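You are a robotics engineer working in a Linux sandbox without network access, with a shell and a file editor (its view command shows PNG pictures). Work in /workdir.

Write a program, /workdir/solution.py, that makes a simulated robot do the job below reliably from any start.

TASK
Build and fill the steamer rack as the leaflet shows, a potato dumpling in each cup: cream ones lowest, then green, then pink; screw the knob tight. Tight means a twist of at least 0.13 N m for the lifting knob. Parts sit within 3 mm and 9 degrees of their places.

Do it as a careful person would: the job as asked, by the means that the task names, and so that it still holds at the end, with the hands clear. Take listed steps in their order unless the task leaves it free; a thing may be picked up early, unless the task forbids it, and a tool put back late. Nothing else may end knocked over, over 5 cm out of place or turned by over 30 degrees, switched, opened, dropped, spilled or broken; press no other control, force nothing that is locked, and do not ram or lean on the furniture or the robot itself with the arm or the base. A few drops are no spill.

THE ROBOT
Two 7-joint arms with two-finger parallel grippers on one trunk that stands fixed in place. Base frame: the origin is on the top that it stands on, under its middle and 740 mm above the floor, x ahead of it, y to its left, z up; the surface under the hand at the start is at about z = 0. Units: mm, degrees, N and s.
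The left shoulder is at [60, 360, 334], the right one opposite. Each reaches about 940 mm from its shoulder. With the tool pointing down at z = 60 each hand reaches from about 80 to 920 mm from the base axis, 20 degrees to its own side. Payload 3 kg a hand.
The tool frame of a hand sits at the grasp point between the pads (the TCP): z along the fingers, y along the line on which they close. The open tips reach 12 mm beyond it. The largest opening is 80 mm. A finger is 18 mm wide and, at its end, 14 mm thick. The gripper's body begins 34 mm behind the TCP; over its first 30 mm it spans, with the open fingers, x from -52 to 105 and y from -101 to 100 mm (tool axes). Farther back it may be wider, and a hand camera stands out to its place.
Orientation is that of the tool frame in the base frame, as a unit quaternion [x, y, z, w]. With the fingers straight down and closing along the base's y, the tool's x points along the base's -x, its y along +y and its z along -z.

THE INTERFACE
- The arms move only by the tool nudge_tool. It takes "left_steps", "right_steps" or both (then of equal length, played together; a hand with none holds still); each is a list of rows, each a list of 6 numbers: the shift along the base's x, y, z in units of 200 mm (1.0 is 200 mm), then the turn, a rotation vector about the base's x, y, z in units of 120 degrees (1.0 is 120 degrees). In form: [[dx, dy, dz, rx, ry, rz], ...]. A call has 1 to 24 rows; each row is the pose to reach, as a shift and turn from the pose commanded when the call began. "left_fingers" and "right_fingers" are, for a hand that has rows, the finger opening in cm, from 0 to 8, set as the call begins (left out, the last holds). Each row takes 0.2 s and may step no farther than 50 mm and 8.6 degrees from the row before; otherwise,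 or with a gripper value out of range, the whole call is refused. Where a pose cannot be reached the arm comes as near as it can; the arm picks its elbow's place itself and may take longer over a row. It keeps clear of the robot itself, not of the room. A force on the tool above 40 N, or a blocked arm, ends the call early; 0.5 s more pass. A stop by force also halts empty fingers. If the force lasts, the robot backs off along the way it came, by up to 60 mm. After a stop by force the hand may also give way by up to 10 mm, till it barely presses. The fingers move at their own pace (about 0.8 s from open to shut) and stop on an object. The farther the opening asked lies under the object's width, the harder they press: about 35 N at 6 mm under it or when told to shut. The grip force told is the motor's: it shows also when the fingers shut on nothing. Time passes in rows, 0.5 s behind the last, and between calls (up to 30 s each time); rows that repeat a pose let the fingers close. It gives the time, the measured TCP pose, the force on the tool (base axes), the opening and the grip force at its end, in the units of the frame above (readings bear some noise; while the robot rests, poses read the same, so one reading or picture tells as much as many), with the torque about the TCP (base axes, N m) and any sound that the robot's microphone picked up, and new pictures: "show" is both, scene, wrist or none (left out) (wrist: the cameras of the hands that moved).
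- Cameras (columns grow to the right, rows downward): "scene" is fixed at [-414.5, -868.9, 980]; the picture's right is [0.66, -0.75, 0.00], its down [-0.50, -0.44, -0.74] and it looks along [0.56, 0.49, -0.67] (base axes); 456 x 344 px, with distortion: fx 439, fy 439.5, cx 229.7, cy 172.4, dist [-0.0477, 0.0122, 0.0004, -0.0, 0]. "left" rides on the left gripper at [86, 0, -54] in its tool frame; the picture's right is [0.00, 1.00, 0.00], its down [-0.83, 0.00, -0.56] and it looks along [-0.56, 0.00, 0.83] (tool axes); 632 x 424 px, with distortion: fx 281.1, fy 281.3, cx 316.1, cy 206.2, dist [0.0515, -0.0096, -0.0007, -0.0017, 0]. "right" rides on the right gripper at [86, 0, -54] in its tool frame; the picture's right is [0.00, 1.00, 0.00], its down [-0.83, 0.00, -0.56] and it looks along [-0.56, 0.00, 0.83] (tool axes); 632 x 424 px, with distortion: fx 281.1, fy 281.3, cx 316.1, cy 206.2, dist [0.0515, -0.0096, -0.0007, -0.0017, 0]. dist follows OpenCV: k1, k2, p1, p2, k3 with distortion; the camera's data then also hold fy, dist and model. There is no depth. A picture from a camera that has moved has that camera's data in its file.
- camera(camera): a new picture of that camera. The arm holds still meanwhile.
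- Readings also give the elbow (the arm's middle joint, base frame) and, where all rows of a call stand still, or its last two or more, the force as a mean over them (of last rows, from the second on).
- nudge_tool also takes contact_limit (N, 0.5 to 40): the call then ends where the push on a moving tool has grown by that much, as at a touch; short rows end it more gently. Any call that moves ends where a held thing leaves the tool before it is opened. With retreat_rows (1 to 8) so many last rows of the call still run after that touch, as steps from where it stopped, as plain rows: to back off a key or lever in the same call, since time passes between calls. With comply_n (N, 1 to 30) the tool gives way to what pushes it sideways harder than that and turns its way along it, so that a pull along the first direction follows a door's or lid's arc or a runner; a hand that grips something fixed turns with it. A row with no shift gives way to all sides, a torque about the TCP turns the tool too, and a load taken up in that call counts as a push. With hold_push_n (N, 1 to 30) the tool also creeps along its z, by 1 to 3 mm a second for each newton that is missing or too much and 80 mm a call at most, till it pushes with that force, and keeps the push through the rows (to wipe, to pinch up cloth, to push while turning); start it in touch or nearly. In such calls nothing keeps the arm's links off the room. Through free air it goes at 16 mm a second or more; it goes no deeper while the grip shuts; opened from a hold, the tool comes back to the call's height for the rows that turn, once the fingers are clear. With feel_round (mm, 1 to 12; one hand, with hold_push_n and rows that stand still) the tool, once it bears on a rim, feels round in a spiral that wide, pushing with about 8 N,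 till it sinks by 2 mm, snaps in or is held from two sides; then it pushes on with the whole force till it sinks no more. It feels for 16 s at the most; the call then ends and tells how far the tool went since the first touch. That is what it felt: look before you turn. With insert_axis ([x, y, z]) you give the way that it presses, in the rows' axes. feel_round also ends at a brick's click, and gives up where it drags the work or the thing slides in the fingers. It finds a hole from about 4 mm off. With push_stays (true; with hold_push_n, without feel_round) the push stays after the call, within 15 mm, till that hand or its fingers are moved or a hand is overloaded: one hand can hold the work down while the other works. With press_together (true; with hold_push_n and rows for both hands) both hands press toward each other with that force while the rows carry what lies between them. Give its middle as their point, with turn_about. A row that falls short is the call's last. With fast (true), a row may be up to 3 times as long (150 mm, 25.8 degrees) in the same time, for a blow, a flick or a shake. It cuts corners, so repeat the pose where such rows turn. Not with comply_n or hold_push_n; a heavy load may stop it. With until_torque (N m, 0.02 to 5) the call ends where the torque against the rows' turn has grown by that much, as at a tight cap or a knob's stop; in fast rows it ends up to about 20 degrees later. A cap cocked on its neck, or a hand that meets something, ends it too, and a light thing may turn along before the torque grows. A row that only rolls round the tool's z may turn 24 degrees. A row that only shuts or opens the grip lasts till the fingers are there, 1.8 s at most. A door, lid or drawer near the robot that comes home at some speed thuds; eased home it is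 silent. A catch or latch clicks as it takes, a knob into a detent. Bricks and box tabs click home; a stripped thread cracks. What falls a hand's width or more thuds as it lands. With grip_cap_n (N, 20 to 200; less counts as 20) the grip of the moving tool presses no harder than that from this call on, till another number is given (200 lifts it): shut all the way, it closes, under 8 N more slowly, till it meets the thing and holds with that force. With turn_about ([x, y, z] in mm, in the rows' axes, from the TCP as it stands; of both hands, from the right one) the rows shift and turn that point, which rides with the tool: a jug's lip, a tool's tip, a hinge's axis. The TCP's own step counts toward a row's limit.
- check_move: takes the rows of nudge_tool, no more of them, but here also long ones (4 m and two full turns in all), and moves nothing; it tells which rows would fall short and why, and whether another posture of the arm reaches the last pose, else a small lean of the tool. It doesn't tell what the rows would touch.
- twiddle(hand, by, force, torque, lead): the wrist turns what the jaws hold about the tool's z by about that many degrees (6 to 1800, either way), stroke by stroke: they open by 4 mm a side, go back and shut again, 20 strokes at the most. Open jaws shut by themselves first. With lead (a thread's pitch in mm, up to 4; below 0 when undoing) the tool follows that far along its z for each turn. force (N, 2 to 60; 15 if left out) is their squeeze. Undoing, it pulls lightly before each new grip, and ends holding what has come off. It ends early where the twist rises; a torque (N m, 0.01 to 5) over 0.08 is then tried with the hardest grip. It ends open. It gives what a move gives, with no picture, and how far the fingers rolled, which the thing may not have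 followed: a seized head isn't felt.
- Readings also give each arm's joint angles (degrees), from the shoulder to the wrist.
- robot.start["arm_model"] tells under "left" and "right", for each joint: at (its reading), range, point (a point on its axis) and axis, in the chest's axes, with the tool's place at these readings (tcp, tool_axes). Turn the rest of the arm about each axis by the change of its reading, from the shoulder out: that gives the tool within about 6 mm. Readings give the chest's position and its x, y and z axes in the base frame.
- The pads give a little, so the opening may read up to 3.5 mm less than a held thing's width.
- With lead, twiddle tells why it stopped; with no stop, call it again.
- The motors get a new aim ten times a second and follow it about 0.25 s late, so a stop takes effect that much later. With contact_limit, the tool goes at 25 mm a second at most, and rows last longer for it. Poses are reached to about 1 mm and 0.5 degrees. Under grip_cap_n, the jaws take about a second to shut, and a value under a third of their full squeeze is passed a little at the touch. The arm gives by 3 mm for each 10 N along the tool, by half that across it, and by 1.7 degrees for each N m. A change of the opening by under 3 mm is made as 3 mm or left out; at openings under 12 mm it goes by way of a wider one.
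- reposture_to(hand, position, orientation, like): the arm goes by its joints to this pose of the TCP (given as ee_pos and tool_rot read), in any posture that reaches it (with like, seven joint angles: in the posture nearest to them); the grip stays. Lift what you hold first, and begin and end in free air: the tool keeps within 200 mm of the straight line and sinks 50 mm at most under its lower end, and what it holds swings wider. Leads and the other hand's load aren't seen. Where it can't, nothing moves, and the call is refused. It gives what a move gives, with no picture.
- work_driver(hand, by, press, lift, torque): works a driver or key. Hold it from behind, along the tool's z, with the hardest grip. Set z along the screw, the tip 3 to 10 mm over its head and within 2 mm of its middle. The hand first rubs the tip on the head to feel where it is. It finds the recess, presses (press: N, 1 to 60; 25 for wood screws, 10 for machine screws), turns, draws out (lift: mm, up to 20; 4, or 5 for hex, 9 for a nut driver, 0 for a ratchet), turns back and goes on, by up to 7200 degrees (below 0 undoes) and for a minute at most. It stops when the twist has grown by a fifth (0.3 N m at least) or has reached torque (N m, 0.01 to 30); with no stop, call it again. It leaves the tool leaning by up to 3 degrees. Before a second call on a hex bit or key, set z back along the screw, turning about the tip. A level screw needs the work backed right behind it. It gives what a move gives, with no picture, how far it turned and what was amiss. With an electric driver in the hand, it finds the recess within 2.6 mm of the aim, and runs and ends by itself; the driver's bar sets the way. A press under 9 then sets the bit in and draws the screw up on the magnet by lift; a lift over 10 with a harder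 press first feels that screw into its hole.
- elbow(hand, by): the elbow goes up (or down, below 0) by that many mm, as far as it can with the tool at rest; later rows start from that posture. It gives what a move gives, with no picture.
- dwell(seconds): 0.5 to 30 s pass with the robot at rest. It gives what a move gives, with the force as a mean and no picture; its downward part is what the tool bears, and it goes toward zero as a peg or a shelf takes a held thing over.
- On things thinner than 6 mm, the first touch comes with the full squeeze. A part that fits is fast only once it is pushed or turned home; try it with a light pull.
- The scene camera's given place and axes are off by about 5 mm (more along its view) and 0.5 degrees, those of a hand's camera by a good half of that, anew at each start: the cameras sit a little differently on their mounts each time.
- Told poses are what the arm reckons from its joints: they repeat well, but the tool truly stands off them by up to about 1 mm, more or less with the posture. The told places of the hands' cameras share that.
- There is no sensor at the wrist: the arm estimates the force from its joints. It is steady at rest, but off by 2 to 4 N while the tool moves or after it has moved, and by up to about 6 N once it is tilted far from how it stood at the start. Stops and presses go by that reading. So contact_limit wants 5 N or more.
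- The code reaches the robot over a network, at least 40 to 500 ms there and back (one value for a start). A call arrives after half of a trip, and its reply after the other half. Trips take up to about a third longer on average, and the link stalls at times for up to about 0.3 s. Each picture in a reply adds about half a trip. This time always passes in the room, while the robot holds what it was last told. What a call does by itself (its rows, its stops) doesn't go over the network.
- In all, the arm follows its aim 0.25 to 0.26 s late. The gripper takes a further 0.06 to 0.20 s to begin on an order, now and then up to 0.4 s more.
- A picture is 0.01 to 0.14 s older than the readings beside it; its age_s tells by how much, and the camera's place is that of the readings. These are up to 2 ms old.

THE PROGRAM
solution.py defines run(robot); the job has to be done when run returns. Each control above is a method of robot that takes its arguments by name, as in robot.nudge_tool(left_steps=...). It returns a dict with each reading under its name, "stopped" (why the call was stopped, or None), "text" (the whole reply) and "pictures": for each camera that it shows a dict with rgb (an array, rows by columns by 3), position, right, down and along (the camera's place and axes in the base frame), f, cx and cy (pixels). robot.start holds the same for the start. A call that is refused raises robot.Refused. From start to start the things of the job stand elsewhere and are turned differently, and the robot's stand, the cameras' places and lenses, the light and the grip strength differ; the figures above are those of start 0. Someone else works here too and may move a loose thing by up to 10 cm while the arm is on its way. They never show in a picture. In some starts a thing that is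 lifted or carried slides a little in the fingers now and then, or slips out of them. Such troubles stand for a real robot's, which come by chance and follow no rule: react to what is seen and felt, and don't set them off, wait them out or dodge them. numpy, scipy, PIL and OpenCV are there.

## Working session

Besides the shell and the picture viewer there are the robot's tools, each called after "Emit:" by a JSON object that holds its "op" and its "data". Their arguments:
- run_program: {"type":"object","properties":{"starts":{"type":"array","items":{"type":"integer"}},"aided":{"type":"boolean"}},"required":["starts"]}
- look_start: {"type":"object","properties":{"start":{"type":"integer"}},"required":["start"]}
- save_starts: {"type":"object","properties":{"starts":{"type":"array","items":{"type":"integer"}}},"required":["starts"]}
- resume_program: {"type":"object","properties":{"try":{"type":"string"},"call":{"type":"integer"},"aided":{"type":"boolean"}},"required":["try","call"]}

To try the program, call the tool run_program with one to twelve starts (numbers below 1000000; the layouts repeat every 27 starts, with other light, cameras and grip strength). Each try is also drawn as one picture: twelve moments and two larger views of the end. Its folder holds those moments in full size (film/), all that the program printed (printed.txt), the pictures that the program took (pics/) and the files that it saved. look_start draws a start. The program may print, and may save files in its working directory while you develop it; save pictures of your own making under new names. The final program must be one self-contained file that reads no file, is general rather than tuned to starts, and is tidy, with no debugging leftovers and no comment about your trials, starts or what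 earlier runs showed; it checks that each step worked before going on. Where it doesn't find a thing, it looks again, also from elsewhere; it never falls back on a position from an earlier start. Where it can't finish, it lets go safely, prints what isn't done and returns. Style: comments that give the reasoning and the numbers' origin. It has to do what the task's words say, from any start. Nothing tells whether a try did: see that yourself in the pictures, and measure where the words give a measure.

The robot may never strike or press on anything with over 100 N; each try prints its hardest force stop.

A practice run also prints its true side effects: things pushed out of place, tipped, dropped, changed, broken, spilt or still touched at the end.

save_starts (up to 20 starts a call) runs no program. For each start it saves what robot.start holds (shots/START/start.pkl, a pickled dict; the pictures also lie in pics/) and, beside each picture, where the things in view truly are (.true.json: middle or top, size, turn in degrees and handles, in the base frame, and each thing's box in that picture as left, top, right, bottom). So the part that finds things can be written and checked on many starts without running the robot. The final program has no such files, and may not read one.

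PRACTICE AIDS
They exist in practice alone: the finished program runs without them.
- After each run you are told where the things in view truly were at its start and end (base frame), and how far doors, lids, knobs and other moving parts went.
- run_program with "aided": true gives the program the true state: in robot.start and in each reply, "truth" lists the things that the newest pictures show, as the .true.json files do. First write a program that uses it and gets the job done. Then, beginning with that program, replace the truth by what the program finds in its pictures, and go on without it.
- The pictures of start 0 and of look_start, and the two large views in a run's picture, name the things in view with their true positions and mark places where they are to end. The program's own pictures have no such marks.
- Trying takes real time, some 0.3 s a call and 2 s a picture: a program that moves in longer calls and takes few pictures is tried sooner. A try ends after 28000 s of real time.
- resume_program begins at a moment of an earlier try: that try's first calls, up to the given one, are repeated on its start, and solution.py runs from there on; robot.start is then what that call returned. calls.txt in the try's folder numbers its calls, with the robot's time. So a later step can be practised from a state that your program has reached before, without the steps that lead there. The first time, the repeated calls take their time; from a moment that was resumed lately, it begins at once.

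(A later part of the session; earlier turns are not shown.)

```bash
cd /workdir; wc -l src/*.py; cat mk.sh; cat dbg.py; cat src/10_base.py src/20_view.py
```

```text
   96 src/10_base.py
  102 src/20_view.py
  551 src/30_find.py
  155 src/40_room.py
  179 src/50_hand.py
  127 src/60_parts.py
  774 src/70_job.py
 1984 total
#!/bin/bash
# mk.sh [extra files]: solution.py = src + extras
cd /workdir; python - "$@" <<'PY'
import glob,sys
parts=[open(f).read().rstrip('\n')+'\n' for f in sorted(glob.glob('src/[0-9]*.py'))+sys.argv[1:]]
open('solution.py','w').write('\n\n'.join(parts))
PY
python -m py_compile solution.py

# ---- development only
import pickle
_print=print
def log(*a): _print(*a, file=open("log.txt","a"))
def print(*a): log(*a); _print(*[str(np.round(x,1) if isinstance(x,(float,np.ndarray)) else x)[:90] for x in a])
np.set_printoptions(suppress=True, precision=2, linewidth=200)
_look = Hand.look
_count = [0]
def look(self, name=None):
    r = self.robot.camera(camera=self.side); p = dict(r["pictures"][self.side])
    p.update(width=self.opening, truth=r.get("truth"), mount=self.mount, tic=self.tool_in_camera)
    _count[0] += 1
    name = name or "%03d" % _count[0]
    pickle.dump(p, open(name + ".pkl", "wb"))
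    v = View(p, self.mount, self.tool_in_camera, self.opening); v.truth = r.get("truth"); v.name = name
    return v
Hand.look = look
def sh(H, tag): print(tag, H.pose, "F", H.force, "w", H.opening, H.grip)
def truth(v, k): return [t for t in v.truth if k in t["name"]]
def tr(v, *ks):
    for k in ks:
        for t in truth(v, k): print("     T", t["name"], t["centre"], t["yaw"], t["tilt"])
def prime(robot):
    s = dict(robot.dwell(seconds=0.5)); p = robot.camera(camera="right")["pictures"]["right"]
    s["pictures"] = dict(right=p, left=p); robot.start = s
class Counted:
    def __init__(s, robot): s._r = robot; s.n = 0; s.t = 0; s.start = robot.start; s.Refused = robot.Refused
    def __getattr__(s, k):
        f = getattr(s._r, k)
        def g(**a):
            s.n += 1; r = f(**a)
            if isinstance(r, dict) and k != "check_move":
                x = {q: v for q, v in r.items() if not q.startswith(("left", "right", "chest", "stopped in", "stops so", "hardest")) and q not in ("t", "taken", "text", "pictures", "truth", "fingers rolled", "strokes") and v is not None}
                if x and not (list(x) == ["stopped"] and "contact_limit" in a and "force" in x["stopped"]): log("  !", s.n, k, r.get("t"), str(x)[:260])
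                if "t" in r: s.t = r["t"]
                if "right_elbow" in r:
                    s.last = r
                    open("arm.txt", "a").write(" ".join("%.3f" % v for v in [s.n, s.t, *r["right_ee_pos"], *r["right_tool_rot"], *r["right_joint angles"], *r["right_elbow"], r["right_width"], r["right_grasp_force"], *r["right_wrist_force"]]) + "\n")
            elif k == "check_move" and "fall short" in r["text"]: open("refused.txt", "a").write("%d %s\n" % (s.n, r["text"][:700].replace("\n", " ")))
            return r
        return g
def keep(job, k, n):
    import copy
    st = dict(table=job.table, leaflet=job.leaflet, board=job.board, things=[t.__dict__ for t in job.things], rack=job.rack.__dict__, mount=job.hand.mount, tic=job.hand.tool_in_camera, yaw=job.hand.pose[3])
    pickle.dump(st, open("state%02d.pkl" % k, "wb"))
def restore(robot, st):
    prime(robot); job = Job(robot)
    job.table, job.leaflet, job.board = st["table"], st["leaflet"], st["board"]
    job.shunned=[]; job.things = [Thing(**t) for t in st["things"]]; job.rack.__dict__.update(st["rack"])
    job.hand.mount, job.hand.tool_in_camera = st["mount"], st["tic"]; job.hand.pose[3] = st["yaw"] + wrap(job.hand.pose[3] - st["yaw"])
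    return job
def say(*a): log(*[np.round(x,2) if isinstance(x,(float,np.floating)) else {k:round(float(v),1) for k,v in x.items()} if isinstance(x,dict) else x for x in a])
import time
_k=[0]
def mark(job):
    keep(job,_k[0],0); log('#',_k[0],job.rack.next,'call',job.robot.n,'pic',_count[0],'t',job.robot.t,'cpu',int(time.process_time())); _k[0]+=1
_run=run
def run(robot): _run(Counted(robot))
"""Builds and fills the dumpling steamer as its leaflet shows.

The leaflet's order: foot; three times a tray, then a spacer tube and four dumplings
(cream, green, pink); lid; knob. The right arm does the work and finds everything
with its hand camera, which it first calibrates on the perforations of a tray.
The post is taller than the fingers are long, so the hand leans away from it and
can lower each part right down to its seat.

Units are mm, degrees and N. A pose is [x, y, z, yaw, pitch, roll] of the TCP. With
all angles 0 the fingers point down and the camera is on the side of -x; with a
negative pitch the hand leans away from the camera's side, which puts the camera on top.
"""
from itertools import combinations, islice, permutations, product

import cv2
import numpy as np
from scipy.optimize import least_squares
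from scipy.spatial import cKDTree
from scipy.spatial.transform import Rotation

# The parts, as measured in calibrated close-up pictures.
FOOT_R, FOOT_RIM, COLLAR_TOP = 68.0, 11.0, 24.0
POST_HALF, POST_SHOULDER, POST_TOP, STUD_FACE_R = 5.0, 174.0, 189.0, 2.0
TRAY_R, PLATE, HUB_R, HUB_TOP, HOLE_HALF = 76.0, 3.0, 12.5, 18.0, 5.5
CUP_AT, CUP_R, CUP_TOP, DOT_Z = 47.4, 25.0, 13.5, 3.3
TUBE_R, TUBE_BORE, TUBE_H = 11.25, 7.5, 28.0
LID_R, LID_TOP = 60.0, 12.0
KNOB_R, KNOB_H, NECK_R, KNOB_SEAT, THREAD_PITCH = 17.5, 28.0, 10.0, 175.6, 1.0
DUMPLING_R, DUMPLING_H, BOARD_TOP = 20.0, 29.0, 10.0
STOREY = HUB_TOP + TUBE_H
LID_RIM = COLLAR_TOP + 3 * STOREY + PLATE
COLOURS = ("cream", "green", "pink")
STACK = ["tray", "tube"] * 3 + ["lid", "knob"]

UP = np.array([0.0, 0.0, 1.0])
FINGERS_DOWN = np.diag([-1.0, 1.0, -1.0])


class Trouble(Exception):
    """A step did not work out; the caller looks again and has another go."""


def heading(angle):
    """Level unit vector(s) at this angle from the base's x."""
    a = np.radians(angle)
    return np.stack([np.cos(a), np.sin(a), np.zeros_like(a)], -1)


def bearing(v):
    return np.degrees(np.arctan2(v[..., 1], v[..., 0]))


def wrap(angle, period=360.0):
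    return (angle + period / 2) % period - period / 2


def at_height(p, z):
    return np.array([p[0], p[1], z], float)


def apart(a, b):
    """Level distance."""
    return np.hypot(a[0] - b[0], a[1] - b[1])


def spin(yaw):
    return Rotation.from_euler("z", yaw, degrees=True).as_matrix()


def turned(vector):
    return Rotation.from_rotvec(vector, degrees=True).as_matrix()


def pose(p, yaw, pitch, roll=0.0):
    return np.array([p[0], p[1], p[2], yaw, pitch, roll], float)


def lifted(q, dz):
    return q + [0, 0, dz, 0, 0, 0]


def axes_of(q):
    """The tool's axes (columns) at the pose(s) q."""
    angles = np.asarray(q)[..., 3:6] * [1, -1, 1]
    return Rotation.from_euler("ZYX", angles, degrees=True).as_matrix() @ FINGERS_DOWN


def pose_from(p, axes, yaw_near):
    yaw, pitch, roll = Rotation.from_matrix(axes @ FINGERS_DOWN).as_euler("ZYX", degrees=True)
    return pose(p, yaw_near + wrap(yaw - yaw_near), -pitch, roll)


def ring(radius, z, count):
    return radius * heading(np.arange(count) * 360.0 / count) + z * UP


# ---------------------------------------------------------------- pictures

def camera_axes(picture):
    told = np.column_stack([picture["right"], picture["down"], picture["along"]])
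    return Rotation.from_matrix(told).as_matrix()


def blur(image, sigma):
    return cv2.GaussianBlur(image, None, sigma)


def disc_kernel(diameter):
    size = int(diameter) // 2 * 2 + 1
    return cv2.getStructuringElement(cv2.MORPH_ELLIPSE, (size, size))


def look_up(image, uv, outside=np.nan):
    """The image's values at pixel positions of any shape."""
    flat = uv.reshape(-1, uv.shape[-2] if uv.ndim > 1 else 1, 2).astype(np.float32)
    values = cv2.remap(image, flat[..., 0], flat[..., 1], cv2.INTER_LINEAR,
                       borderValue=(outside,) * 3)
    return values.reshape(uv.shape[:-1] + image.shape[2:])


class View:
    """A hand camera's picture, with the camera's place corrected by `mount`
    (a shift and a turn in the camera's own axes)."""

    def __init__(self, picture, mount, tool_in_camera, opening):
        self.K = np.array([[picture["f"], 0, picture["cx"]],
                           [0, picture["fy"], picture["cy"]], [0, 0, 1]])
        self.dist = np.array(picture["dist"], float)
        self.told = np.array(picture["position"], float), camera_axes(picture)
        self.tcp = self.told[0] + self.told[1] @ tool_in_camera[0]
        self.tool_axes = self.told[1] @ tool_in_camera[1]
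        self.remount(mount)
        # In logarithms, shade and colour cast are mere offsets.
        self.log = np.log(picture["rgb"].astype(np.float32) + 6)
        self.grey = self.log.mean(2)
        # Blur leaves an edge in its place only in the plain values.
        self.light = picture["rgb"].astype(np.float32).mean(2)
        self.free = self._past_fingers(opening)

    def remount(self, mount):
        self.eye = self.told[0] + self.told[1] @ mount[:3]
        self.axes = self.told[1] @ turned(mount[3:])

    def project(self, points):
        c = (np.asarray(points, float) - self.eye) @ self.axes
        depth = np.maximum(c[..., 2], 1.0)
        x, y = np.clip(c[..., 0] / depth, -2, 2), np.clip(c[..., 1] / depth, -2, 2)
        k1, k2, p1, p2, k3 = self.dist
        r2 = x * x + y * y
        gain = 1 + r2 * (k1 + r2 * (k2 + r2 * k3))
        xd = x * gain + 2 * p1 * x * y + p2 * (r2 + 2 * x * x)
        yd = y * gain + p1 * (r2 + 2 * y * y) + 2 * p2 * x * y
        return np.stack([xd, yd], -1) * np.diag(self.K)[:2] + self.K[:2, 2]

    def rays(self, uv):
        """Unit directions of sight through these pixels."""
        n = cv2.undistortPoints(np.asarray(uv, float).reshape(-1, 1, 2), self.K, self.dist)[:, 0]
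        d = np.column_stack([n, np.ones(len(n))]) @ self.axes.T
        return d / np.linalg.norm(d, axis=1, keepdims=True)

    def on_level(self, uv, z):
        d = self.rays(uv)
        return self.eye + d * (z - self.eye[2]) / np.minimum(d[:, 2:], -1e-3)

    def sees(self, points):
        """Which of the points lie in the picture and not behind a finger."""
        return look_up(self.free, self.project(points), 0) > 0.99

    def flat(self, image, centre, half, step, axes=np.eye(3)):
        """The image redrawn on a square of a plane, and the plane's point for each pixel."""
        a = np.arange(-half, half + step / 2, step)
        points = centre + a[:, None, None] * axes[:, 0] + a[None, :, None] * axes[:, 1]
        return look_up(image, self.project(points)), points

    def _past_fingers(self, opening):
        free = np.ones(self.grey.shape, np.float32)
        for low, high in finger_boxes(opening):
            corners = box_corners(low - 2, high + 2) @ self.tool_axes.T + self.tcp
            cv2.fillConvexPoly(free, cv2.convexHull(self.project(corners).astype(np.int32)), 0)
        return free

    def tints(self, table):
        """Per pixel: warmth (red over blue) and greenness, both counted from the table's."""
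        return tints_of(blur(self.log, 1.0)) - table


def tints_of(log):
    r, g, b = log[..., 0], log[..., 1], log[..., 2]
    return np.stack([r - b, g - (r + b) / 2], -1)


def table_tint(view):
    """The table's colour: the commonest one in a view from high above."""
    tints = tints_of(blur(view.log, 2.0))[view.free > 0][::7]
    bluer = tints[tints[:, 0] <= np.percentile(tints[:, 0], 55)]
    return np.median(bluer, axis=0)
```

```bash
cd /workdir; cat src/70_job.py | head -420
```

```text
# ---------------------------------------------------------------- the job

# For each part: the opening to come down with, the widths that tell a good grip, and grips as
# pitch, height of the TCP and how far it stays short of the part's axis. The heights put the
# pads' lower corners just above the plate, or as low as the hand's body allows.
GRIPS = {"tray": (34, (22, 27), [(-45, 22.0, 3.0)]),
         "tube": (40, (19, 25), [(-45, 22.0, 4.0), (-38, 23.0, 5.0), (-55, 24.0, 5.5)]),
         "lid": (40, (22, 27), [(-35, 19.5, 0.0), (-25, 19.0, -2.0)]),
         "knob": (52, (29, 38), [(0, 21.0, 0.0)])}
# Grips that are no good at the post, but serve to bring a part out of a tight corner.
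SPARE_GRIPS = {"tray": [(-35, 21.5, 2.0), (0, 26.5, 0.0)],
               "tube": [(0, 20.0, 0.0), (-22, 21.0, 0.0), (20, 21.0, 0.0)],
               "lid": [(0, 16.5, 0.0), (15, 18.5, 0.0)], "knob": [(12, 22.0, 0.0), (24, 23.0, 0.0)]}
DUMPLING_PITCHES = (-50, -45, -40, -35, -25, -15, 14, 22)
# A dumpling is 38 to 40 mm wide and pushes back with 0.8 N for each mm; 7 N dent it. Fingers
# that close on it overshoot, so they are set in free air and slid down over its round sides.
DUMPLING_GRIP, DUMPLING_OPEN = 36.6, 46.0
# From this height of the TCP, all that hangs from the hand passes over the post.
OVER_POST = 225.0
# The twist asked for, call by call: well over the 0.13 N m, as the arm only estimates it.
# The filled rack stands that by its weight; should it turn along, less is asked.
TWISTS, LAST_TWIST = (0.3, 0.3, 0.3, 0.25, 0.2), 0.35
# Sweeps over the table, as x, yaw and pitch; the later ones look behind what hid a thing.
SWEEPS = ((390, 0, -38), (440, 15, -25), (300, -25, -45))


def dumpling_in_hand(pitch):
    """A dumpling's middle in the tool's frame: near the pads' lowest corner, since the
    fingers have to stay above the cup's rim."""
    return np.array([np.clip(pitch / 6, -4.5, 4.5), 0, 7.5])


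def finger_depth(pitch):
    """How far the fingers reach below the TCP."""
    return 12 * np.cos(np.radians(pitch)) + 9 * abs(np.sin(np.radians(pitch)))


class Job:
    def __init__(self, robot):
        self.robot = robot
        self.hand, self.left = Hand(robot, "right"), Hand(robot, "left")
        self.table = self.leaflet = None
        self.things, self.board = [], []
        self.rack = Rack()
        # The held part, the pose in which it was taken, and whether it is round the post.
        self.hold, self.taken_at, self.threaded = None, None, False
        # The opening with which the fingers came down, and for which there is room.
        self.wide = self.hand.opening
        self.goal, self.shunned = None, []
        self.troubles, self.rack_in_doubt = 0, False

    def room(self, without=None, growth=0.0):
        """The obstacles as they are, or as they will be once the rack has grown by so much."""
        rack = self.rack
        columns = [c for thing in self.things if thing is not without for c in thing.columns()]
        if rack.post is not None:
            columns += rack.columns()
            if growth:
                columns.append([*rack.post[:2], TRAY_R, rack.seat + growth])
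            if self.rack_in_doubt:
                # Someone may have moved it by 100 mm.
                columns.append([*rack.post[:2], TRAY_R + 100, POST_TOP])
        return Room(columns + self.board, self.leaflet, self.shunned)

    def travel(self, goal, onward=0.0):
        self.goal = lifted(goal, -onward)
        self.hand.travel(goal, self.room(), self.hold.points() if self.hold else NO_LOAD, onward)

    def loose(self, kind):
        found = [thing for thing in self.things if thing.kind == kind]
        if not found:
            raise Trouble(f"no loose {name_of(kind)} is in sight")
        return found

    def unseen(self, kind):
        return self.rack.lacks(kind) - sum(thing.kind == kind for thing in self.things)

    def open_to(self, opening):
        self.wide = opening
        if abs(self.hand.opening - opening) > 3:
            self.hand.fingers(opening)

    def let_go(self):
        self.open_to(self.wide)
        self.hold, self.threaded = None, False

    # ------------------------------------------------------------ looking

    def survey(self):
        """Looks over the table from above the post's and the leaflet's reach."""
        hand, views = self.hand, []
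        x, yaw, pitch = SWEEPS[max(self.troubles - 1, 0) % len(SWEEPS)]
        if hand.pose[2] < 250 and self.rack.post is None:
            hand.go(lifted(hand.pose, 250 - hand.pose[2]))
        for y in [-430, -130, 170] if hand.pose[1] < -130 else [170, -130, -430]:
            self.travel(hand.aimed_at([x, y, 0], 425, yaw, pitch))
            views.append(hand.look())
        if self.table is None:
            self.table = table_tint(views[1])
        self.take_stock(views)
        return views

    def take_stock(self, views):
        table, rack = self.table, self.rack
        self.leaflet = find_leaflet(views, table) or self.leaflet
        discs = {"tray": (TRAY_R, PLATE), "lid": (LID_R, PLATE), "foot": (FOOT_R, FOOT_RIM)}
        seen = []
        for view in views:
            found = find_discs(view, table, discs)
            found += [("tube", at) for at in find_tubes(view, *below_camera(view, TUBE_H))]
            found += [("knob", at) for at in find_knobs(view, table)]
            found = [Thing(kind, at_height(at, 0)) for kind, at in found]
            found += [Thing(*dumpling) for dumpling in find_dumplings(view, table)]
            seen += [(view.eye, thing) for thing in found]
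        # Of several sightings of one thing, the steepest is the truest.
        seen.sort(key=lambda sighting: apart(sighting[0], sighting[1].at))
        if not rack.parts:
            rack.post = next((thing.at for _, thing in seen if thing.kind == "foot"), rack.post)
        if rack.post is None:
            raise Trouble("the foot is not in sight")
        # What seems to lie behind the leaflet or the rack is printed or sits on them.
        paper, steel = Room([], self.leaflet), Room(rack.columns()[2:], None)
        known, self.things = self.things, []
        for eye, thing in seen:
            sight = np.linspace(thing.at + 15 * UP, eye, 40)
            if (thing.kind != "foot" and paper.gap(thing.at[None], 1)[0] > 0
                    and steel.gap(sight, 1).min() > -3 and apart(thing.at, rack.post) > FOOT_R
                    and all(apart(thing.at, other.at) > 20 for other in self.things)):
                self.things.append(thing)
        # Where too few of a kind are seen, the hidden ones are taken to be where they were.
        self.things += [thing for thing in known if self.unseen(thing.kind) > 0
                        and all(apart(thing.at, other.at) > 20 for other in self.things)]
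        self.board += [[*thing.at[:2], 52, BOARD_TOP] for thing in self.things
                       if thing.at[2] > 0 and all(apart(thing.at, c) > 20 for c in self.board)]

    def calibrate(self):
        """The camera sits some millimetres off its told place; the post allows half of one."""
        hand, views, fits = self.hand, [], []
        tray = max(self.loose("tray"), key=lambda thing: thing.at[0])
        for yaw, pitch in ((-10, -34), (60, -10), (125, -34)):
            self.travel(hand.aimed_at(tray.at, 190, yaw, pitch))
            views.append(hand.look())
            fits.append(fit_tray(views[-1], tray.at, np.eye(3), 36))
            if fits[-1] is None:
                raise Trouble("the tray's perforations were not found")
        mount, slack = calibrate(views, fits, hand.mount)
        if slack > 0.6:
            raise Trouble("the views of the tray do not agree")
        hand.mount = mount

    def eye_at(self, point, pitch, distance=0.0):
        """The best pose with the camera at this point, or aimed at it from a distance."""
        shift, axes = self.hand.tool_in_camera
        return best_of(poses_for(point, axes.T @ (distance * UP - shift), YAWS, pitch), self.room(),
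                       hand_points(self.hand.opening), 0, 20)[0]

    def find_post(self):
        """Measures the post's top from three sides; from straight above it hardly shows."""
        hand, rack = self.hand, self.rack
        for _ in range(2):
            middle = self.eye_at(at_height(rack.post, max(272, rack.seat + 116)), -25)
            views = []
            for way in (-100, 0, 100):
                self.travel(middle + np.r_[27 * heading(middle[3] + way), 0, 0, 0])
                views.append(hand.look())
            post = fit_post(views, rack.post, rack.seat)
            if post and apart(post[0], rack.post) < 4:
                say('   post', post[0] - rack.post, wrap(post[1] - rack.yaw, 90))
                return rack.move_to(*post)
            say('   POST?', post)
            rack.post = self.find_rack(self.look_down_on_rack())
        raise Trouble("the post was not found")

    def find_rack(self, view):
        """The middle of the rack's uppermost rim, in a view from above it."""
        found = [at for _, at in find_discs(view, self.table, self.rack.rims, 0.45)
                 if apart(at, self.rack.post) < 130]
        if not found:
            raise Trouble("the rack is not where it was")
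        return at_height(found[0], 0)

    def look_down_on_rack(self):
        """A view from straight above the rack, which is followed if it has been moved."""
        rack = self.rack
        for _ in range(3):
            self.travel(self.eye_at(at_height(rack.post, 400), -32))
            view = self.hand.look()
            middle = self.find_rack(view)
            if apart(middle, rack.post) < 6:
                return view
            rack.post = middle
        raise Trouble("the rack does not keep still")

    # ------------------------------------------------------------ the foot

    def stand_rack(self):
        """Takes the rack by the top of its post to a free spot where it stands well."""
        hand, rack = self.hand, self.rack
        others = Room([c for thing in self.things for c in thing.columns()] + self.board, self.leaflet)
        spots = [at_height(SHOULDER, 0) + out * heading(way)
                 for out in range(345, 410, 10) for way in range(5, 50, 3)]

        def blocked(spot):
            return others.gap(np.linspace(rack.post, spot, 12)[1:], 150).min() < FOOT_R + 4

        def merit(spot):
            free = min(others.gap(spot[None], 150)[0] - TRAY_R, 45)
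            return (free + 3 * min(free - 8, 0) - 30 * blocked(spot) - apart(spot, rack.post) / 5
                    - abs(apart(spot, SHOULDER) - 370) / 4)

        spot = max(spots, key=merit)
        turn = wrap(bearing(spot - SHOULDER) - rack.yaw, 90)
        height = max(POST_SHOULDER - 6, rack.seat + 13)
        # Near the shoulder only a leaning hand leaves the elbow enough room.
        for pitch in (0, -25, -45):
            grip, margin = best_of(poses_for(at_height(rack.post, height), hand.between_pads,
                                             rack.yaw + np.arange(-270, 271, 90), pitch),
                                   self.room(), HAND_BODY, 60, 8)
            if margin > 4:
                break
        say('   stand', rack.post, spot, turn, merit(spot), grip, margin)
        self.open_to(40)
        self.travel(lifted(grip, OVER_POST - height), OVER_POST - height)
        if apart(self.find_rack(hand.look()), rack.post) > 6:
            raise Trouble("the rack has been moved")
        hand.go(grip, stride=10, contact_limit=10)
        hand.fingers(0)
        if not 8 < hand.opening < 12:
            raise Trouble("the fingers missed the post")
        # The arm gives by 3 to 5 mm under the rack's weight.
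        over = 40 * blocked(spot)
        there = pose(at_height(spot, height + 10), grip[3] + turn, pitch)
        hand.go(lifted(hand.pose, 10), stride=3)
        hand.go(lifted(hand.pose, over), lifted(there, over), there, stride=8)
        rack.move_to(spot, rack.yaw + turn)
        hand.shift(np.outer([2, 4, 6, 8, 10, 10], -UP))
        self.let_go()
        self.find_post()

    # ------------------------------------------------------------ taking

    def plan_part(self, thing, grips, growth=0.0):
        """The best of these grips on a part, and its margin."""
        plans = []
        for rank, (pitch, height, short) in enumerate(grips):
            # The pads' corners fit only into the gaps between a tray's cups.
            yaws = thing.yaw + np.arange(-270, 361, 90) if thing.kind == "tray" else YAWS
            held = axes_of(pose(UP, 0, pitch)).T @ [-short, 0, -height]
            grip, margin = best_of(poses_for(thing.at, held, yaws, pitch), self.room(thing, growth),
                                   hand_points(GRIPS[thing.kind][0]), 50)
            plans.append((margin > 2, min(margin, 8) - rank, grip, margin))
        return max(plans, key=lambda plan: plan[:2])[2:]

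    def measure(self, view, thing):
        """Corrects a loose thing's place from a close look."""
        found = []
        if thing.kind == "tray":
            fit = fit_tray(view, thing.at, np.eye(3))
            found = [(fit.origin, fit.yaw)] if fit else []
        elif thing.kind == "lid":
            hole = fit_hole(view, thing.at + LID_TOP * UP)
            found = [hole] if hole else []
        elif thing.kind == "tube":
            top = fit_tube(view, thing.at + TUBE_H * UP)
            found = [] if top is None else [(top, 0.0)]
        elif thing.kind == "knob":
            neck = fit_neck(view, thing.at)
            found = [] if neck is None else [(neck, 0.0)]
        else:
            seen = find_dumplings(view, self.table, thing.at[2])
            found = [(at, 0.0) for colour, at in seen if colour == thing.kind]
            # A neighbour that has been moved may be in the fingers' way.
            self.things += [Thing(colour, at) for colour, at in seen if 30 < apart(at, thing.at) < 75
                            and all(apart(at, other.at) > 14 for other in self.things)
                            and apart(at, self.rack.post) > TRAY_R]
        found = sorted(found, key=lambda place: apart(place[0], thing.at))
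        if not found or apart(found[0][0], thing.at) > 30:
            self.things.remove(thing)
            raise Trouble(f"the {name_of(thing.kind)} is not where it was")
        say('   seen', thing.kind, found[0][0], found[0][0] - thing.at, found[0][1])
        thing.at, thing.yaw = at_height(found[0][0], thing.at[2]), found[0][1]

    def take(self, thing, plan):
        """Hovers over the grip that `plan` chooses until a close look agrees with what was
        known of the thing; then takes the thing and lifts it a little."""
        hand, hover, name = self.hand, 32, name_of(thing.kind)
        soft = thing.kind in COLOURS
        self.open_to(DUMPLING_OPEN if soft else GRIPS[thing.kind][0])
        for _ in range(4):
            grip, margin = plan()
            if margin < 1:
                raise Trouble(f"there is no room to take the {name}")
            self.travel(lifted(grip, hover), hover)
            at, yaw, known = thing.at, thing.yaw, len(self.things)
            self.measure(hand.look(), thing)
            turn = wrap(thing.yaw - yaw, 90) if thing.kind == "tray" else 0.0
            if apart(thing.at, at) < 5 and abs(turn) < 4 and len(self.things) == known:
                break
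        else:
            raise Trouble(f"the {name} does not keep still")
        grip = pose(thing.at + spin(turn) @ (grip[:3] - at), grip[3] + turn, grip[4])
        if soft:
            self.set_fingers_for_dumpling()
        hand.go(lifted(grip, 16), stride=5, contact_limit=10)
        hand.centre(hand.between_pads, grip[:3] + 16 * UP, 0.6)
        # Rubbing down a dumpling's sides reads as up to 10 N.
        if hand.feel_down(hand.pose[2] - grip[2], 20 if soft else 8) and hand.pose[2] > grip[2] + 3:
            raise Trouble(f"the fingers met something beside the {name}")
        if not soft:
            hand.fingers(0)
            if not GRIPS[thing.kind][1][0] < hand.opening < GRIPS[thing.kind][1][1]:
                raise Trouble(f"the fingers missed the {name}")
        say('   grip', grip, hand.pose[:3] - grip[:3], hand.opening, hand.grip, margin)
        self.things.remove(thing)
        self.hold = Hold(thing, hand.pose[:3], axes_of(hand.pose), thing.at, spin(thing.yaw))
        self.taken_at = hand.pose
        hand.go(lifted(hand.pose, 35), stride=10)
        self.check_hold(hand.look())
        if thing.kind == "tray":
            # The fingers have centred its hub, and no part is measured more exactly.
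            hand.between_pads = np.array([0, np.clip(self.hold.middle[1], -2.5, 2.5), 0])
            say('   bias', hand.between_pads)

    def set_fingers_for_dumpling(self):
        for _ in range(3):
            self.hand.fingers(DUMPLING_GRIP)
            if abs(self.hand.opening - DUMPLING_GRIP) < 0.9:
                return
            say('   loose', self.hand.opening, self.hand.grip)
            self.hand.fingers(DUMPLING_OPEN)
        raise Trouble("the fingers do not stop at a dumpling's width")

    def take_part(self, kind):
        """Takes the part of this kind that the growing rack would be most in the way of."""
        grips = GRIPS[kind][2]

        def rank(thing):
            now, later = (self.plan_part(thing, grips, growth)[1] for growth in (0, 2 * STOREY))
            return min(now, 3), -later - apart(thing.at, self.rack.post) / 50

        thing = max(self.loose(kind), key=rank)
        if self.plan_part(thing, grips)[1] <= 2:
            self.move_aside(thing)
        self.take(thing, lambda: self.plan_part(thing, grips))

    def make_room(self):
        """Moves the small parts that the next storey would shut in."""
        for thing in [thing for thing in self.things if thing.kind in ("tube", "lid", "knob")]:
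            grips = GRIPS[thing.kind][2] + SPARE_GRIPS[thing.kind]
            if self.plan_part(thing, grips, STOREY)[1] <= 2 < self.plan_part(thing, grips)[1]:
                self.move_aside(thing)

    def move_aside(self, thing):
        """Brings a part to where the hand has room all round it."""
        grips = GRIPS[thing.kind][2] + SPARE_GRIPS[thing.kind]
        self.take(thing, lambda: self.plan_part(thing, grips))
        hold, room = self.hold, self.room(growth=LID_RIM - self.rack.seat)
        spots = np.array([at_height(SHOULDER, 0) + out * heading(way)
                          for out in range(380, 600, 30) for way in range(-20, 80, 5)])
        radius = SHAPES[thing.kind][0][0]
        gaps = room.gap(spots + UP, radius + 120) - radius
        for k in np.argsort(abs(np.linalg.norm(spots - SHOULDER, axis=1) - 560) / 5 - gaps)[:12]:
            place, margin = best_of(hold.poses(spots[k], np.arange(0, 360, 15.0)), room,
                                    hand_points(self.wide), 50)
            if gaps[k] > 8 and margin > 2:
                say('   aside', spots[k], gaps[k], place, margin)
                return self.put_down(place)
        raise Trouble(f"there is no room to set the {thing.kind} down")

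    def put_down(self, place):
        hand, hold = self.hand, self.hold
        self.travel(lifted(place, 20), 20)
        hand.feel_down(19.5)
        hold.thing.at = at_height(hand.point(hold.at), (place[:3] + axes_of(place) @ hold.at)[2])
        hold.thing.yaw = bearing((axes_of(hand.pose) @ hold.axes)[:, 0])
        self.things.append(hold.thing)
        self.let_go()

    def still_holds(self):
        """A dumpling is too soft to be felt; its colour has to show between the pads."""
        kind = self.hold.thing.kind
        if kind not in COLOURS:
            return self.hand.opening > 15
        view = self.hand.look()
        core = view.project(self.hand.point(self.hold.middle) + ring(10, 0, 12))
        return colour_masks(look_up(view.tints(self.table), core))[kind].mean() > 0.6

    def check_hold(self, view):
        """Measures how the held thing sits in the fingers."""
        thing = self.hold.thing
        at, axes = expected = self.hold.seen_from(view)
        if thing.kind == "tray":
            fit = fit_tray(view, at, axes)
            at, axes = (fit.origin, fit.axes) if fit else (None, None)
        elif thing.kind in COLOURS:
            rise = DUMPLING_H / 2 * axes[:, 2]
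            middle = fit_dumpling(view, view.tints(self.table), at + rise, thing.kind)
            at = None if middle is None else middle - rise
        elif thing.kind == "knob":
            at = fit_neck(view, at)
        elif thing.kind == "lid":
            top = LID_TOP * axes[:, 2]
            hole, yaw, clearness = fit_square([view], at + top, [(HOLE_HALF, (at + top)[2])], 2.4)
            say('   square', clearness)
            at = hole - top if clearness > 1.4 else None
            axes = spin(wrap(yaw - bearing(axes[:, 0]), 90)) @ axes
        else:
            top = TUBE_H * axes[:, 2]
            end, clearness = fit_rings(view, at + top, (TUBE_BORE, TUBE_R), 5)
            say('   rings', clearness)
            at = end - top if clearness > 1.5 else None
        if at is None:
            raise Trouble(f"the {name_of(thing.kind)} is not in the fingers as it was")
        say('   in hand', at - expected[0], np.degrees(Rotation.from_matrix(axes @ expected[1].T).as_rotvec()))
        self.hold = Hold(thing, view.tcp, view.tool_axes, at, axes)

    # ------------------------------------------------------------ parts on the post

    def lowest_on_post(self, poses):
        """Of these poses with a part on its seat, the best one, raised as far as it takes
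```

```bash
cd /workdir; sed -n 420,780p src/70_job.py
```

```text
        """Of these poses with a part on its seat, the best one, raised as far as it takes
        for the camera to stay above the post; the part slides down the rest by itself."""
        room = self.room()
        for rest in range(0, 60, 3):
            best, margin = best_of(lifted(poses, rest), room, HAND_BODY,
                                   POST_TOP + 8 - self.rack.seat - rest)
            if margin > 2:
                return best, rest
        raise Trouble("the hand has no room at the post")

    def thread(self, kind):
        """Sets the held part on the post and lowers it."""
        hand, rack = self.hand, self.rack
        yaws = np.arange(0, 360, 10.0) if kind == "tube" else rack.yaw + np.arange(4) * 90
        lowest, rest = self.lowest_on_post(self.hold.poses(at_height(rack.post, rack.seat), yaws))
        part_yaw = bearing((axes_of(lowest) @ self.hold.axes)[:, 0])
        say('   lowest', lowest, rest)

        def over(z):
            return self.hold.carry(at_height(rack.post, z), part_yaw, lowest[3])

        def underside():
            return hand.point(self.hold.at)[2]

        self.travel(over(POST_TOP + 8), POST_TOP + 8 - rack.seat - rest)
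        self.check_hold(hand.look())
        hand.go(over(POST_TOP + 3), stride=5)
        hand.centre(self.hold.at, at_height(rack.post, POST_TOP + 3), 0.8)
        if hand.feel_down(POST_TOP - POST_SHOULDER):
            raise Trouble(f"the {kind} met the stud")
        for _ in range(4):
            view = hand.look()
            self.check_hold(view)
            studs = find_studs(view, rack.post, 2.5)
            say('   stud', [s - rack.post for s in studs], hand.point(self.hold.at) - rack.post)
            if studs:
                rack.post = at_height(min(studs, key=lambda stud: apart(stud, rack.post)), 0)
            elif not self.troubles:
                raise Trouble("the stud does not show in the hole")
            hand.centre(self.hold.at, at_height(rack.post, POST_SHOULDER + 3), 0.35)
            # Small circles on the way down let the chamfer guide the part in.
            row = np.arange(1, 24)
            size = 1.4 * np.clip(np.minimum(row, 22 - row) / 2, 0, 1)
            self.threaded = True
            stopped = hand.shift(size[:, None] * heading(60.0 * row)
                                 - np.outer(np.minimum(row / 22, 1) * 9, UP), contact_limit=12)
            self.check_hold(hand.look())
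            say('   wiggled', stopped, hand.point(self.hold.at) - rack.post, hand.force)
            if underside() < POST_SHOULDER - 3:
                break
            self.threaded = False
            hand.go(over(POST_SHOULDER + 3), stride=2)
        else:
            raise Trouble(f"the {kind} catches on the post's shoulder")
        # The post keeps the part level, so from here on the hand only goes down.
        hand.shift(np.outer([1, 1, 1], at_height(rack.post - hand.point(self.hold.at), 0)))
        stopped = hand.follow([lifted(hand.pose, rack.seat + rest + 0.5 - underside())],
                              stride=5, contact_limit=10)
        say('   lowered', stopped, hand.point(self.hold.at) - rack.post, hand.force)

    def is_seated(self, kind):
        """Whether a part of this kind lies on the rack's seat."""
        hand, rack = self.hand, self.rack
        seat = at_height(rack.post, rack.seat)
        if kind == "tray":
            self.travel(self.eye_at(at_height(seat + 20 * heading(rack.yaw), 330), -30))
            fit = fit_tray(hand.look(), seat, spin(rack.yaw))
            if fit:
                say('   seated', fit.origin - seat, wrap(fit.yaw - rack.yaw, 90), fit.tilt)
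            if not fit or np.linalg.norm(fit.origin - seat) > 2.5 or fit.tilt > 4:
                return False
            rack.twist, rack.filled = wrap(fit.yaw - rack.yaw, 90), set()
            return True
        if kind == "knob":
            return self.look_at_knob() is not None
        looks = [hand.aimed_at(seat, 290 - rack.seat / 2, way, 0)
                 for way in rack.yaw + np.arange(-180, 271, 90)]
        look, _ = best_of(np.array(looks), self.room(), hand_points(hand.opening), 0, 20)
        self.travel(look)
        view = hand.look()
        if kind == "tube":
            return tube_shows(view, seat + TUBE_H * UP, look[3])
        rim, clearness = fit_rings(view, seat + PLATE * UP, (LID_R,), 3)
        say('   lid', rim - seat, clearness)
        return clearness > 1.4 and np.linalg.norm(rim - seat - PLATE * UP) < 4

    def add_part(self, kind):
        if kind == "tray":
            self.make_room()
        if kind != "tube":
            self.find_post()
        self.take_part(kind)
        self.thread(kind)
        self.let_go()
        if not self.is_seated(kind):
            raise Trouble(f"the {kind} is not on its seat")
        self.rack.parts.append(kind)

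    # ------------------------------------------------------------ dumplings

    def plan_dumpling(self, colour):
        """The next cup, its dumpling, and the poses to take it and to set it down.

        A dumpling stays upright if both poses have the same pitch. The cups on the robot's
        side and the dumplings near its shoulder allow few pitches, so all are matched up."""
        rack, dumplings = self.rack, self.loose(colour)
        # One that lies astray on the tray is in the way, and so goes first.
        dumplings = [d for d in dumplings if d.at[2] > BOARD_TOP][:1] or dumplings
        room = self.room(dumplings[0] if len(dumplings) == 1 else None)
        grips = {(dumpling, pitch): self.plan_grip(dumpling, pitch)
                 for dumpling in dumplings for pitch in DUMPLING_PITCHES}
        cups, plans = sorted(set(range(4)) - rack.filled), {}
        cups = [cup for cup in cups if apart(rack.cups()[cup], dumplings[0].at) < 10] or cups
        for cup in cups:
            places = {pitch: best_of(self.over_cup(rack.cups()[cup], dumpling_in_hand(pitch), YAWS, pitch),
                                     room, hand_points(DUMPLING_OPEN), OVER_POST - rack.floor - 30)
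                      for pitch in DUMPLING_PITCHES}
            for dumpling in dumplings:
                options = [(min(here, there, 7) + (here + there) / 20 - abs(lean - pitch) / 4
                            - abs(pitch + 25) / 60 - abs(place[3] - grip[3]) / 300, grip, place)
                           for lean, (place, there) in places.items()
                           for (other, pitch), (grip, here) in grips.items()
                           if other is dumpling and min(here, there) > 1 and abs(lean - pitch) < 30]
                plans[cup, dumpling] = max(options, key=lambda o: o[0], default=(-50, None, None))
        count = min(len(cups), len(dumplings))
        matches = [list(zip(order, chosen)) for order in permutations(cups, count)
                   for chosen in combinations(dumplings, count)]
        match = max(matches, key=lambda pairs: sum(-np.exp(-plans[pair][0] / 3) for pair in pairs))
        # The easiest goes first: that makes room round the others.
        cup, dumpling = max(match, key=lambda pair: plans[pair][0])
        if plans[cup, dumpling][1] is None:
            raise Trouble("no dumpling can be brought to an empty cup")
        say('   margins', np.array([plans[p][0] for p in match]))
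        return cup, dumpling, *plans[cup, dumpling][1:]

    def plan_grip(self, dumpling, pitch):
        poses = poses_for(dumpling.at + DUMPLING_H / 2 * UP, dumpling_in_hand(pitch), YAWS, pitch)
        if dumpling.at[2] > BOARD_TOP:
            poses[:, 2] = self.rack.floor + CUP_TOP + finger_depth(pitch) + 1
        return best_of(poses, self.room(dumpling), hand_points(DUMPLING_OPEN), 50)

    def find_cup(self, view, cup):
        """The cup's middle as seen from here; a turn of the hand shifts it by a mm or two."""
        rack = self.rack
        for centre in cup_centres(find_dots(view, at_height(rack.post, rack.floor), np.eye(3))):
            if apart(centre, rack.cups()[cup]) < 5:
                say('   dots', centre - rack.cups()[cup])
                return at_height(centre, rack.floor)
        say('   NO DOTS')
        if apart(self.find_rack(view), rack.post) > 5:
            raise Trouble("the rack has been moved")
        return rack.cups()[cup]

    def over_cup(self, middle, held, yaws, pitch):
        """Poses with this point of the tool's frame over a cup's middle and the fingertips
        12 mm above its rim."""
        poses = poses_for(middle, held, yaws, pitch)
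        poses[:, 2] = self.rack.floor + CUP_TOP + finger_depth(pitch) + 12
        return poses

    def count_cups(self, view):
        """Notes the cups in which a dumpling of the right colour sits, and the dumplings astray."""
        rack = self.rack
        rack.filled, self.things = set(), [t for t in self.things if t.at[2] <= BOARD_TOP]
        for colour, at in find_dumplings(view, self.table, rack.floor + DOT_Z):
            misses = [apart(at, cup) for cup in rack.cups()]
            say('   cup', colour, min(misses)) if min(misses) < 40 else None
            if colour == rack.colour and min(misses) < 4.5:
                rack.filled.add(int(np.argmin(misses)))
            elif colour == rack.colour and apart(at, rack.post) < TRAY_R:
                self.things.append(Thing(colour, at))

    def add_dumpling(self, colour):
        hand, rack = self.hand, self.rack
        cup, dumpling, grip, place = self.plan_dumpling(colour)
        say('   plan', cup, dumpling.at, grip, place)
        self.take(dumpling, lambda: self.plan_grip(dumpling, grip[4]))
        self.travel(lifted(place, OVER_POST - place[2]), OVER_POST - place[2])
        view = hand.look()
        self.check_hold(view)
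        middle = self.find_cup(view, cup)
        hand.go(lifted(place, 20), stride=20)
        hand.raise_elbow()
        # With cup and dumpling in one close picture, the camera's errors cancel.
        view = hand.look()
        self.check_hold(view)
        middle = fit_cup(view, middle, rack.yaw + rack.twist)
        place = self.over_cup(middle, self.hold.middle, [place[3]], place[4])[0]
        hand.go(place, stride=7)
        hand.centre(np.zeros(3), place[:3] - 4 * UP, 0.5)
        hand.shift(np.outer([2, 4, 6, 6, 6], -UP))
        self.let_go()
        hand.go(lifted(hand.pose, 40), stride=15)
        view = hand.look()
        at = fit_dumpling(view, view.tints(self.table), middle + (DOT_Z + DUMPLING_H / 2) * UP, colour)
        say('   placed', None if at is None else spin(place[3]).T @ (at - middle))
        if at is None or apart(at, middle) > 4.5:
            raise Trouble("the dumpling is not in its cup")
        if apart(at, middle) > 2.4 and dumpling.at[2] <= BOARD_TOP:
            # Too near the 3 mm that are allowed: it is taken up and set down once more.
            return self.things.append(Thing(colour, at_height(at, rack.floor + DOT_Z)))
        rack.filled.add(cup)
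        if len(rack.filled) == 4:
            self.count_cups(self.look_down_on_rack())
            if len(rack.filled) < 4:
                raise Trouble("a cup is empty again")

    # ------------------------------------------------------------ the knob

    def look_at_knob(self):
        """The knob's gap, seen from 30 degrees above the level so that its head hides nothing."""
        self.travel(self.eye_at(at_height(self.rack.post, POST_SHOULDER), 26, 170))
        return knob_gap(self.hand.look(), self.rack.post)

    def add_knob(self):
        """Sets the knob on the stud, which enters it by 7 mm before the thread begins."""
        hand, rack = self.hand, self.rack
        self.take_part("knob")
        above = at_height(rack.post, POST_TOP + 8)
        self.travel(best_of(self.hold.poses(above, np.arange(0, 360, 10.0)), self.room(),
                            HAND_BODY, 20)[0], 16)
        hand.centre(self.hold.at, above - 5 * UP, 0.4)
        if not hand.feel_down(14):
            raise Trouble("the knob did not meet the stud")
        say('   knob', hand.point(self.hold.at) - rack.post)
        if hand.point(self.hold.at)[2] > POST_TOP - 5:
            hand.nudge([hand.pose] * 3, hold_push_n=6, feel_round=4)
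            say('   felt', hand.point(self.hold.at) - rack.post)
        if hand.point(self.hold.at)[2] > POST_TOP - 5:
            raise Trouble("the knob does not go over the stud")
        self.let_go()
        rack.parts.append("knob")

    def tighten(self):
        """Screws the knob down, with the hand's axis on the post's so as not to drag the rack."""
        hand, rack = self.hand, self.rack
        gap = self.look_at_knob()
        if gap is None:
            rack.parts.remove("knob")
            raise Trouble("the knob is not on the stud")
        yaw = bearing(rack.post - SHOULDER) + 30
        self.open_to(GRIPS["knob"][0])
        self.travel(pose(at_height(rack.post, POST_TOP + KNOB_H + 20), yaw, 0), 40)
        for twist in TWISTS:
            middle, _ = fit_rings(hand.look(), at_height(rack.post, LID_RIM), (LID_R,), 12)
            say('   lid', middle - rack.post, _)
            if apart(middle, rack.post) > 5:
                raise Trouble("the rack has been moved")
            rack.post = at_height(middle, 0)
            grip = at_height(middle, KNOB_SEAT + max(gap, 0) + 20)
            hand.go(pose(grip, yaw, 0), stride=12, contact_limit=10)
            hand.centre(hand.between_pads, grip, 0.4)
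            reply = hand.note(self.robot.twiddle(hand=hand.side, by=1000, force=20, torque=twist,
                                                 lead=THREAD_PITCH))
            say('   twiddled', hand.pose - np.r_[rack.post, 0, 0, 0], reply["stopped"], reply["fingers rolled"], reply["strokes"])
            gap -= reply["fingers rolled"] / 360 * THREAD_PITCH
            stop = reply["stopped"] or ""
            if stop:
                break
        if "twist" in stop and gap < 1.5:
            reply = hand.note(self.robot.twiddle(hand=hand.side, by=20, force=20, torque=LAST_TWIST))
            say('   last', reply["stopped"], reply["fingers rolled"], reply["strokes"])
        gap = self.look_at_knob()
        if "twist" not in stop or gap is None or gap > 1.5:
            raise Trouble("the knob has not come tight on its seat")
        rack.tight = True

    # ------------------------------------------------------------ the whole

    def prepare(self):
        # The left hand starts over the work; it is not needed and waits out of the way.
        self.left.go(pose([380, 480, 500], 0, 0))
        views = self.survey()
        self.calibrate()
        for view in views:
            view.remount(self.hand.mount)
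        self.take_stock(views)
        self.find_post()

    def step(self):
        rack, kind = self.rack, self.rack.next
        self.hand.unwind(self.room())
        if kind == "knob":
            self.add_knob()
        elif kind == "twist":
            self.tighten()
        # Once begun, the rack is moved only if it stands far off or the work does not get on.
        elif kind != "lid" and not rack.stands_well(1.5 if rack.parts and self.troubles < 2 else 1):
            self.stand_rack()
        elif kind in COLOURS:
            self.add_dumpling(kind)
        else:
            self.add_part(kind)

    def free_hand(self):
        """Puts what the hand still holds back where it came from; a part that is round
        the post would jam if pulled, and is left to slide down."""
        if self.hold and not self.threaded and self.still_holds():
            self.put_down(self.taken_at)
        self.let_go()

    def recover(self):
        """Frees the hand and looks at everything anew."""
        rack = self.rack
        self.shunned += [] if self.goal is None else [self.goal]
        self.rack_in_doubt = True
        self.free_hand()
        view = self.look_down_on_rack()
        self.rack_in_doubt = False
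        self.survey()
        if "knob" not in rack.parts:
            self.find_post()
        if rack.parts and "lid" not in rack.parts:
            self.count_cups(view)
        # A part that left the fingers over the post may have found its seat all the same.
        if rack.next in STACK and self.is_seated(rack.next):
            rack.parts.append(rack.next)

    def work(self):
        """Does step after step, 22 if all goes well; gives up after nine troubles in a row."""
        ready = False
        for _ in range(80):
            if self.rack.next is None or self.troubles >= 9:
                return
            try:
                if not ready:
                    self.prepare()
                    ready = True
                elif self.troubles:
                    self.recover()
                self.goal = None
                mark(self)
                if self.rack.next:
                    self.step()
                self.troubles = 0
            except (Trouble, self.robot.Refused) as trouble:
                print("Looking again:", trouble)
                mark(self)
                self.troubles += 1

    def withdraw(self):
        try:
            self.free_hand()
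            if self.rack.post is not None:
                self.travel(self.eye_at(at_height(self.rack.post, 420), -20))
        except (Trouble, self.robot.Refused):
            self.hand.follow([lifted(self.hand.pose, 100)], opening=80)


def run(robot):
    job = Job(robot)
    job.work()
    job.withdraw()
    if job.rack.next:
        print("Not done: the leaflet's steps from the", name_of(job.rack.next), "on.")
```

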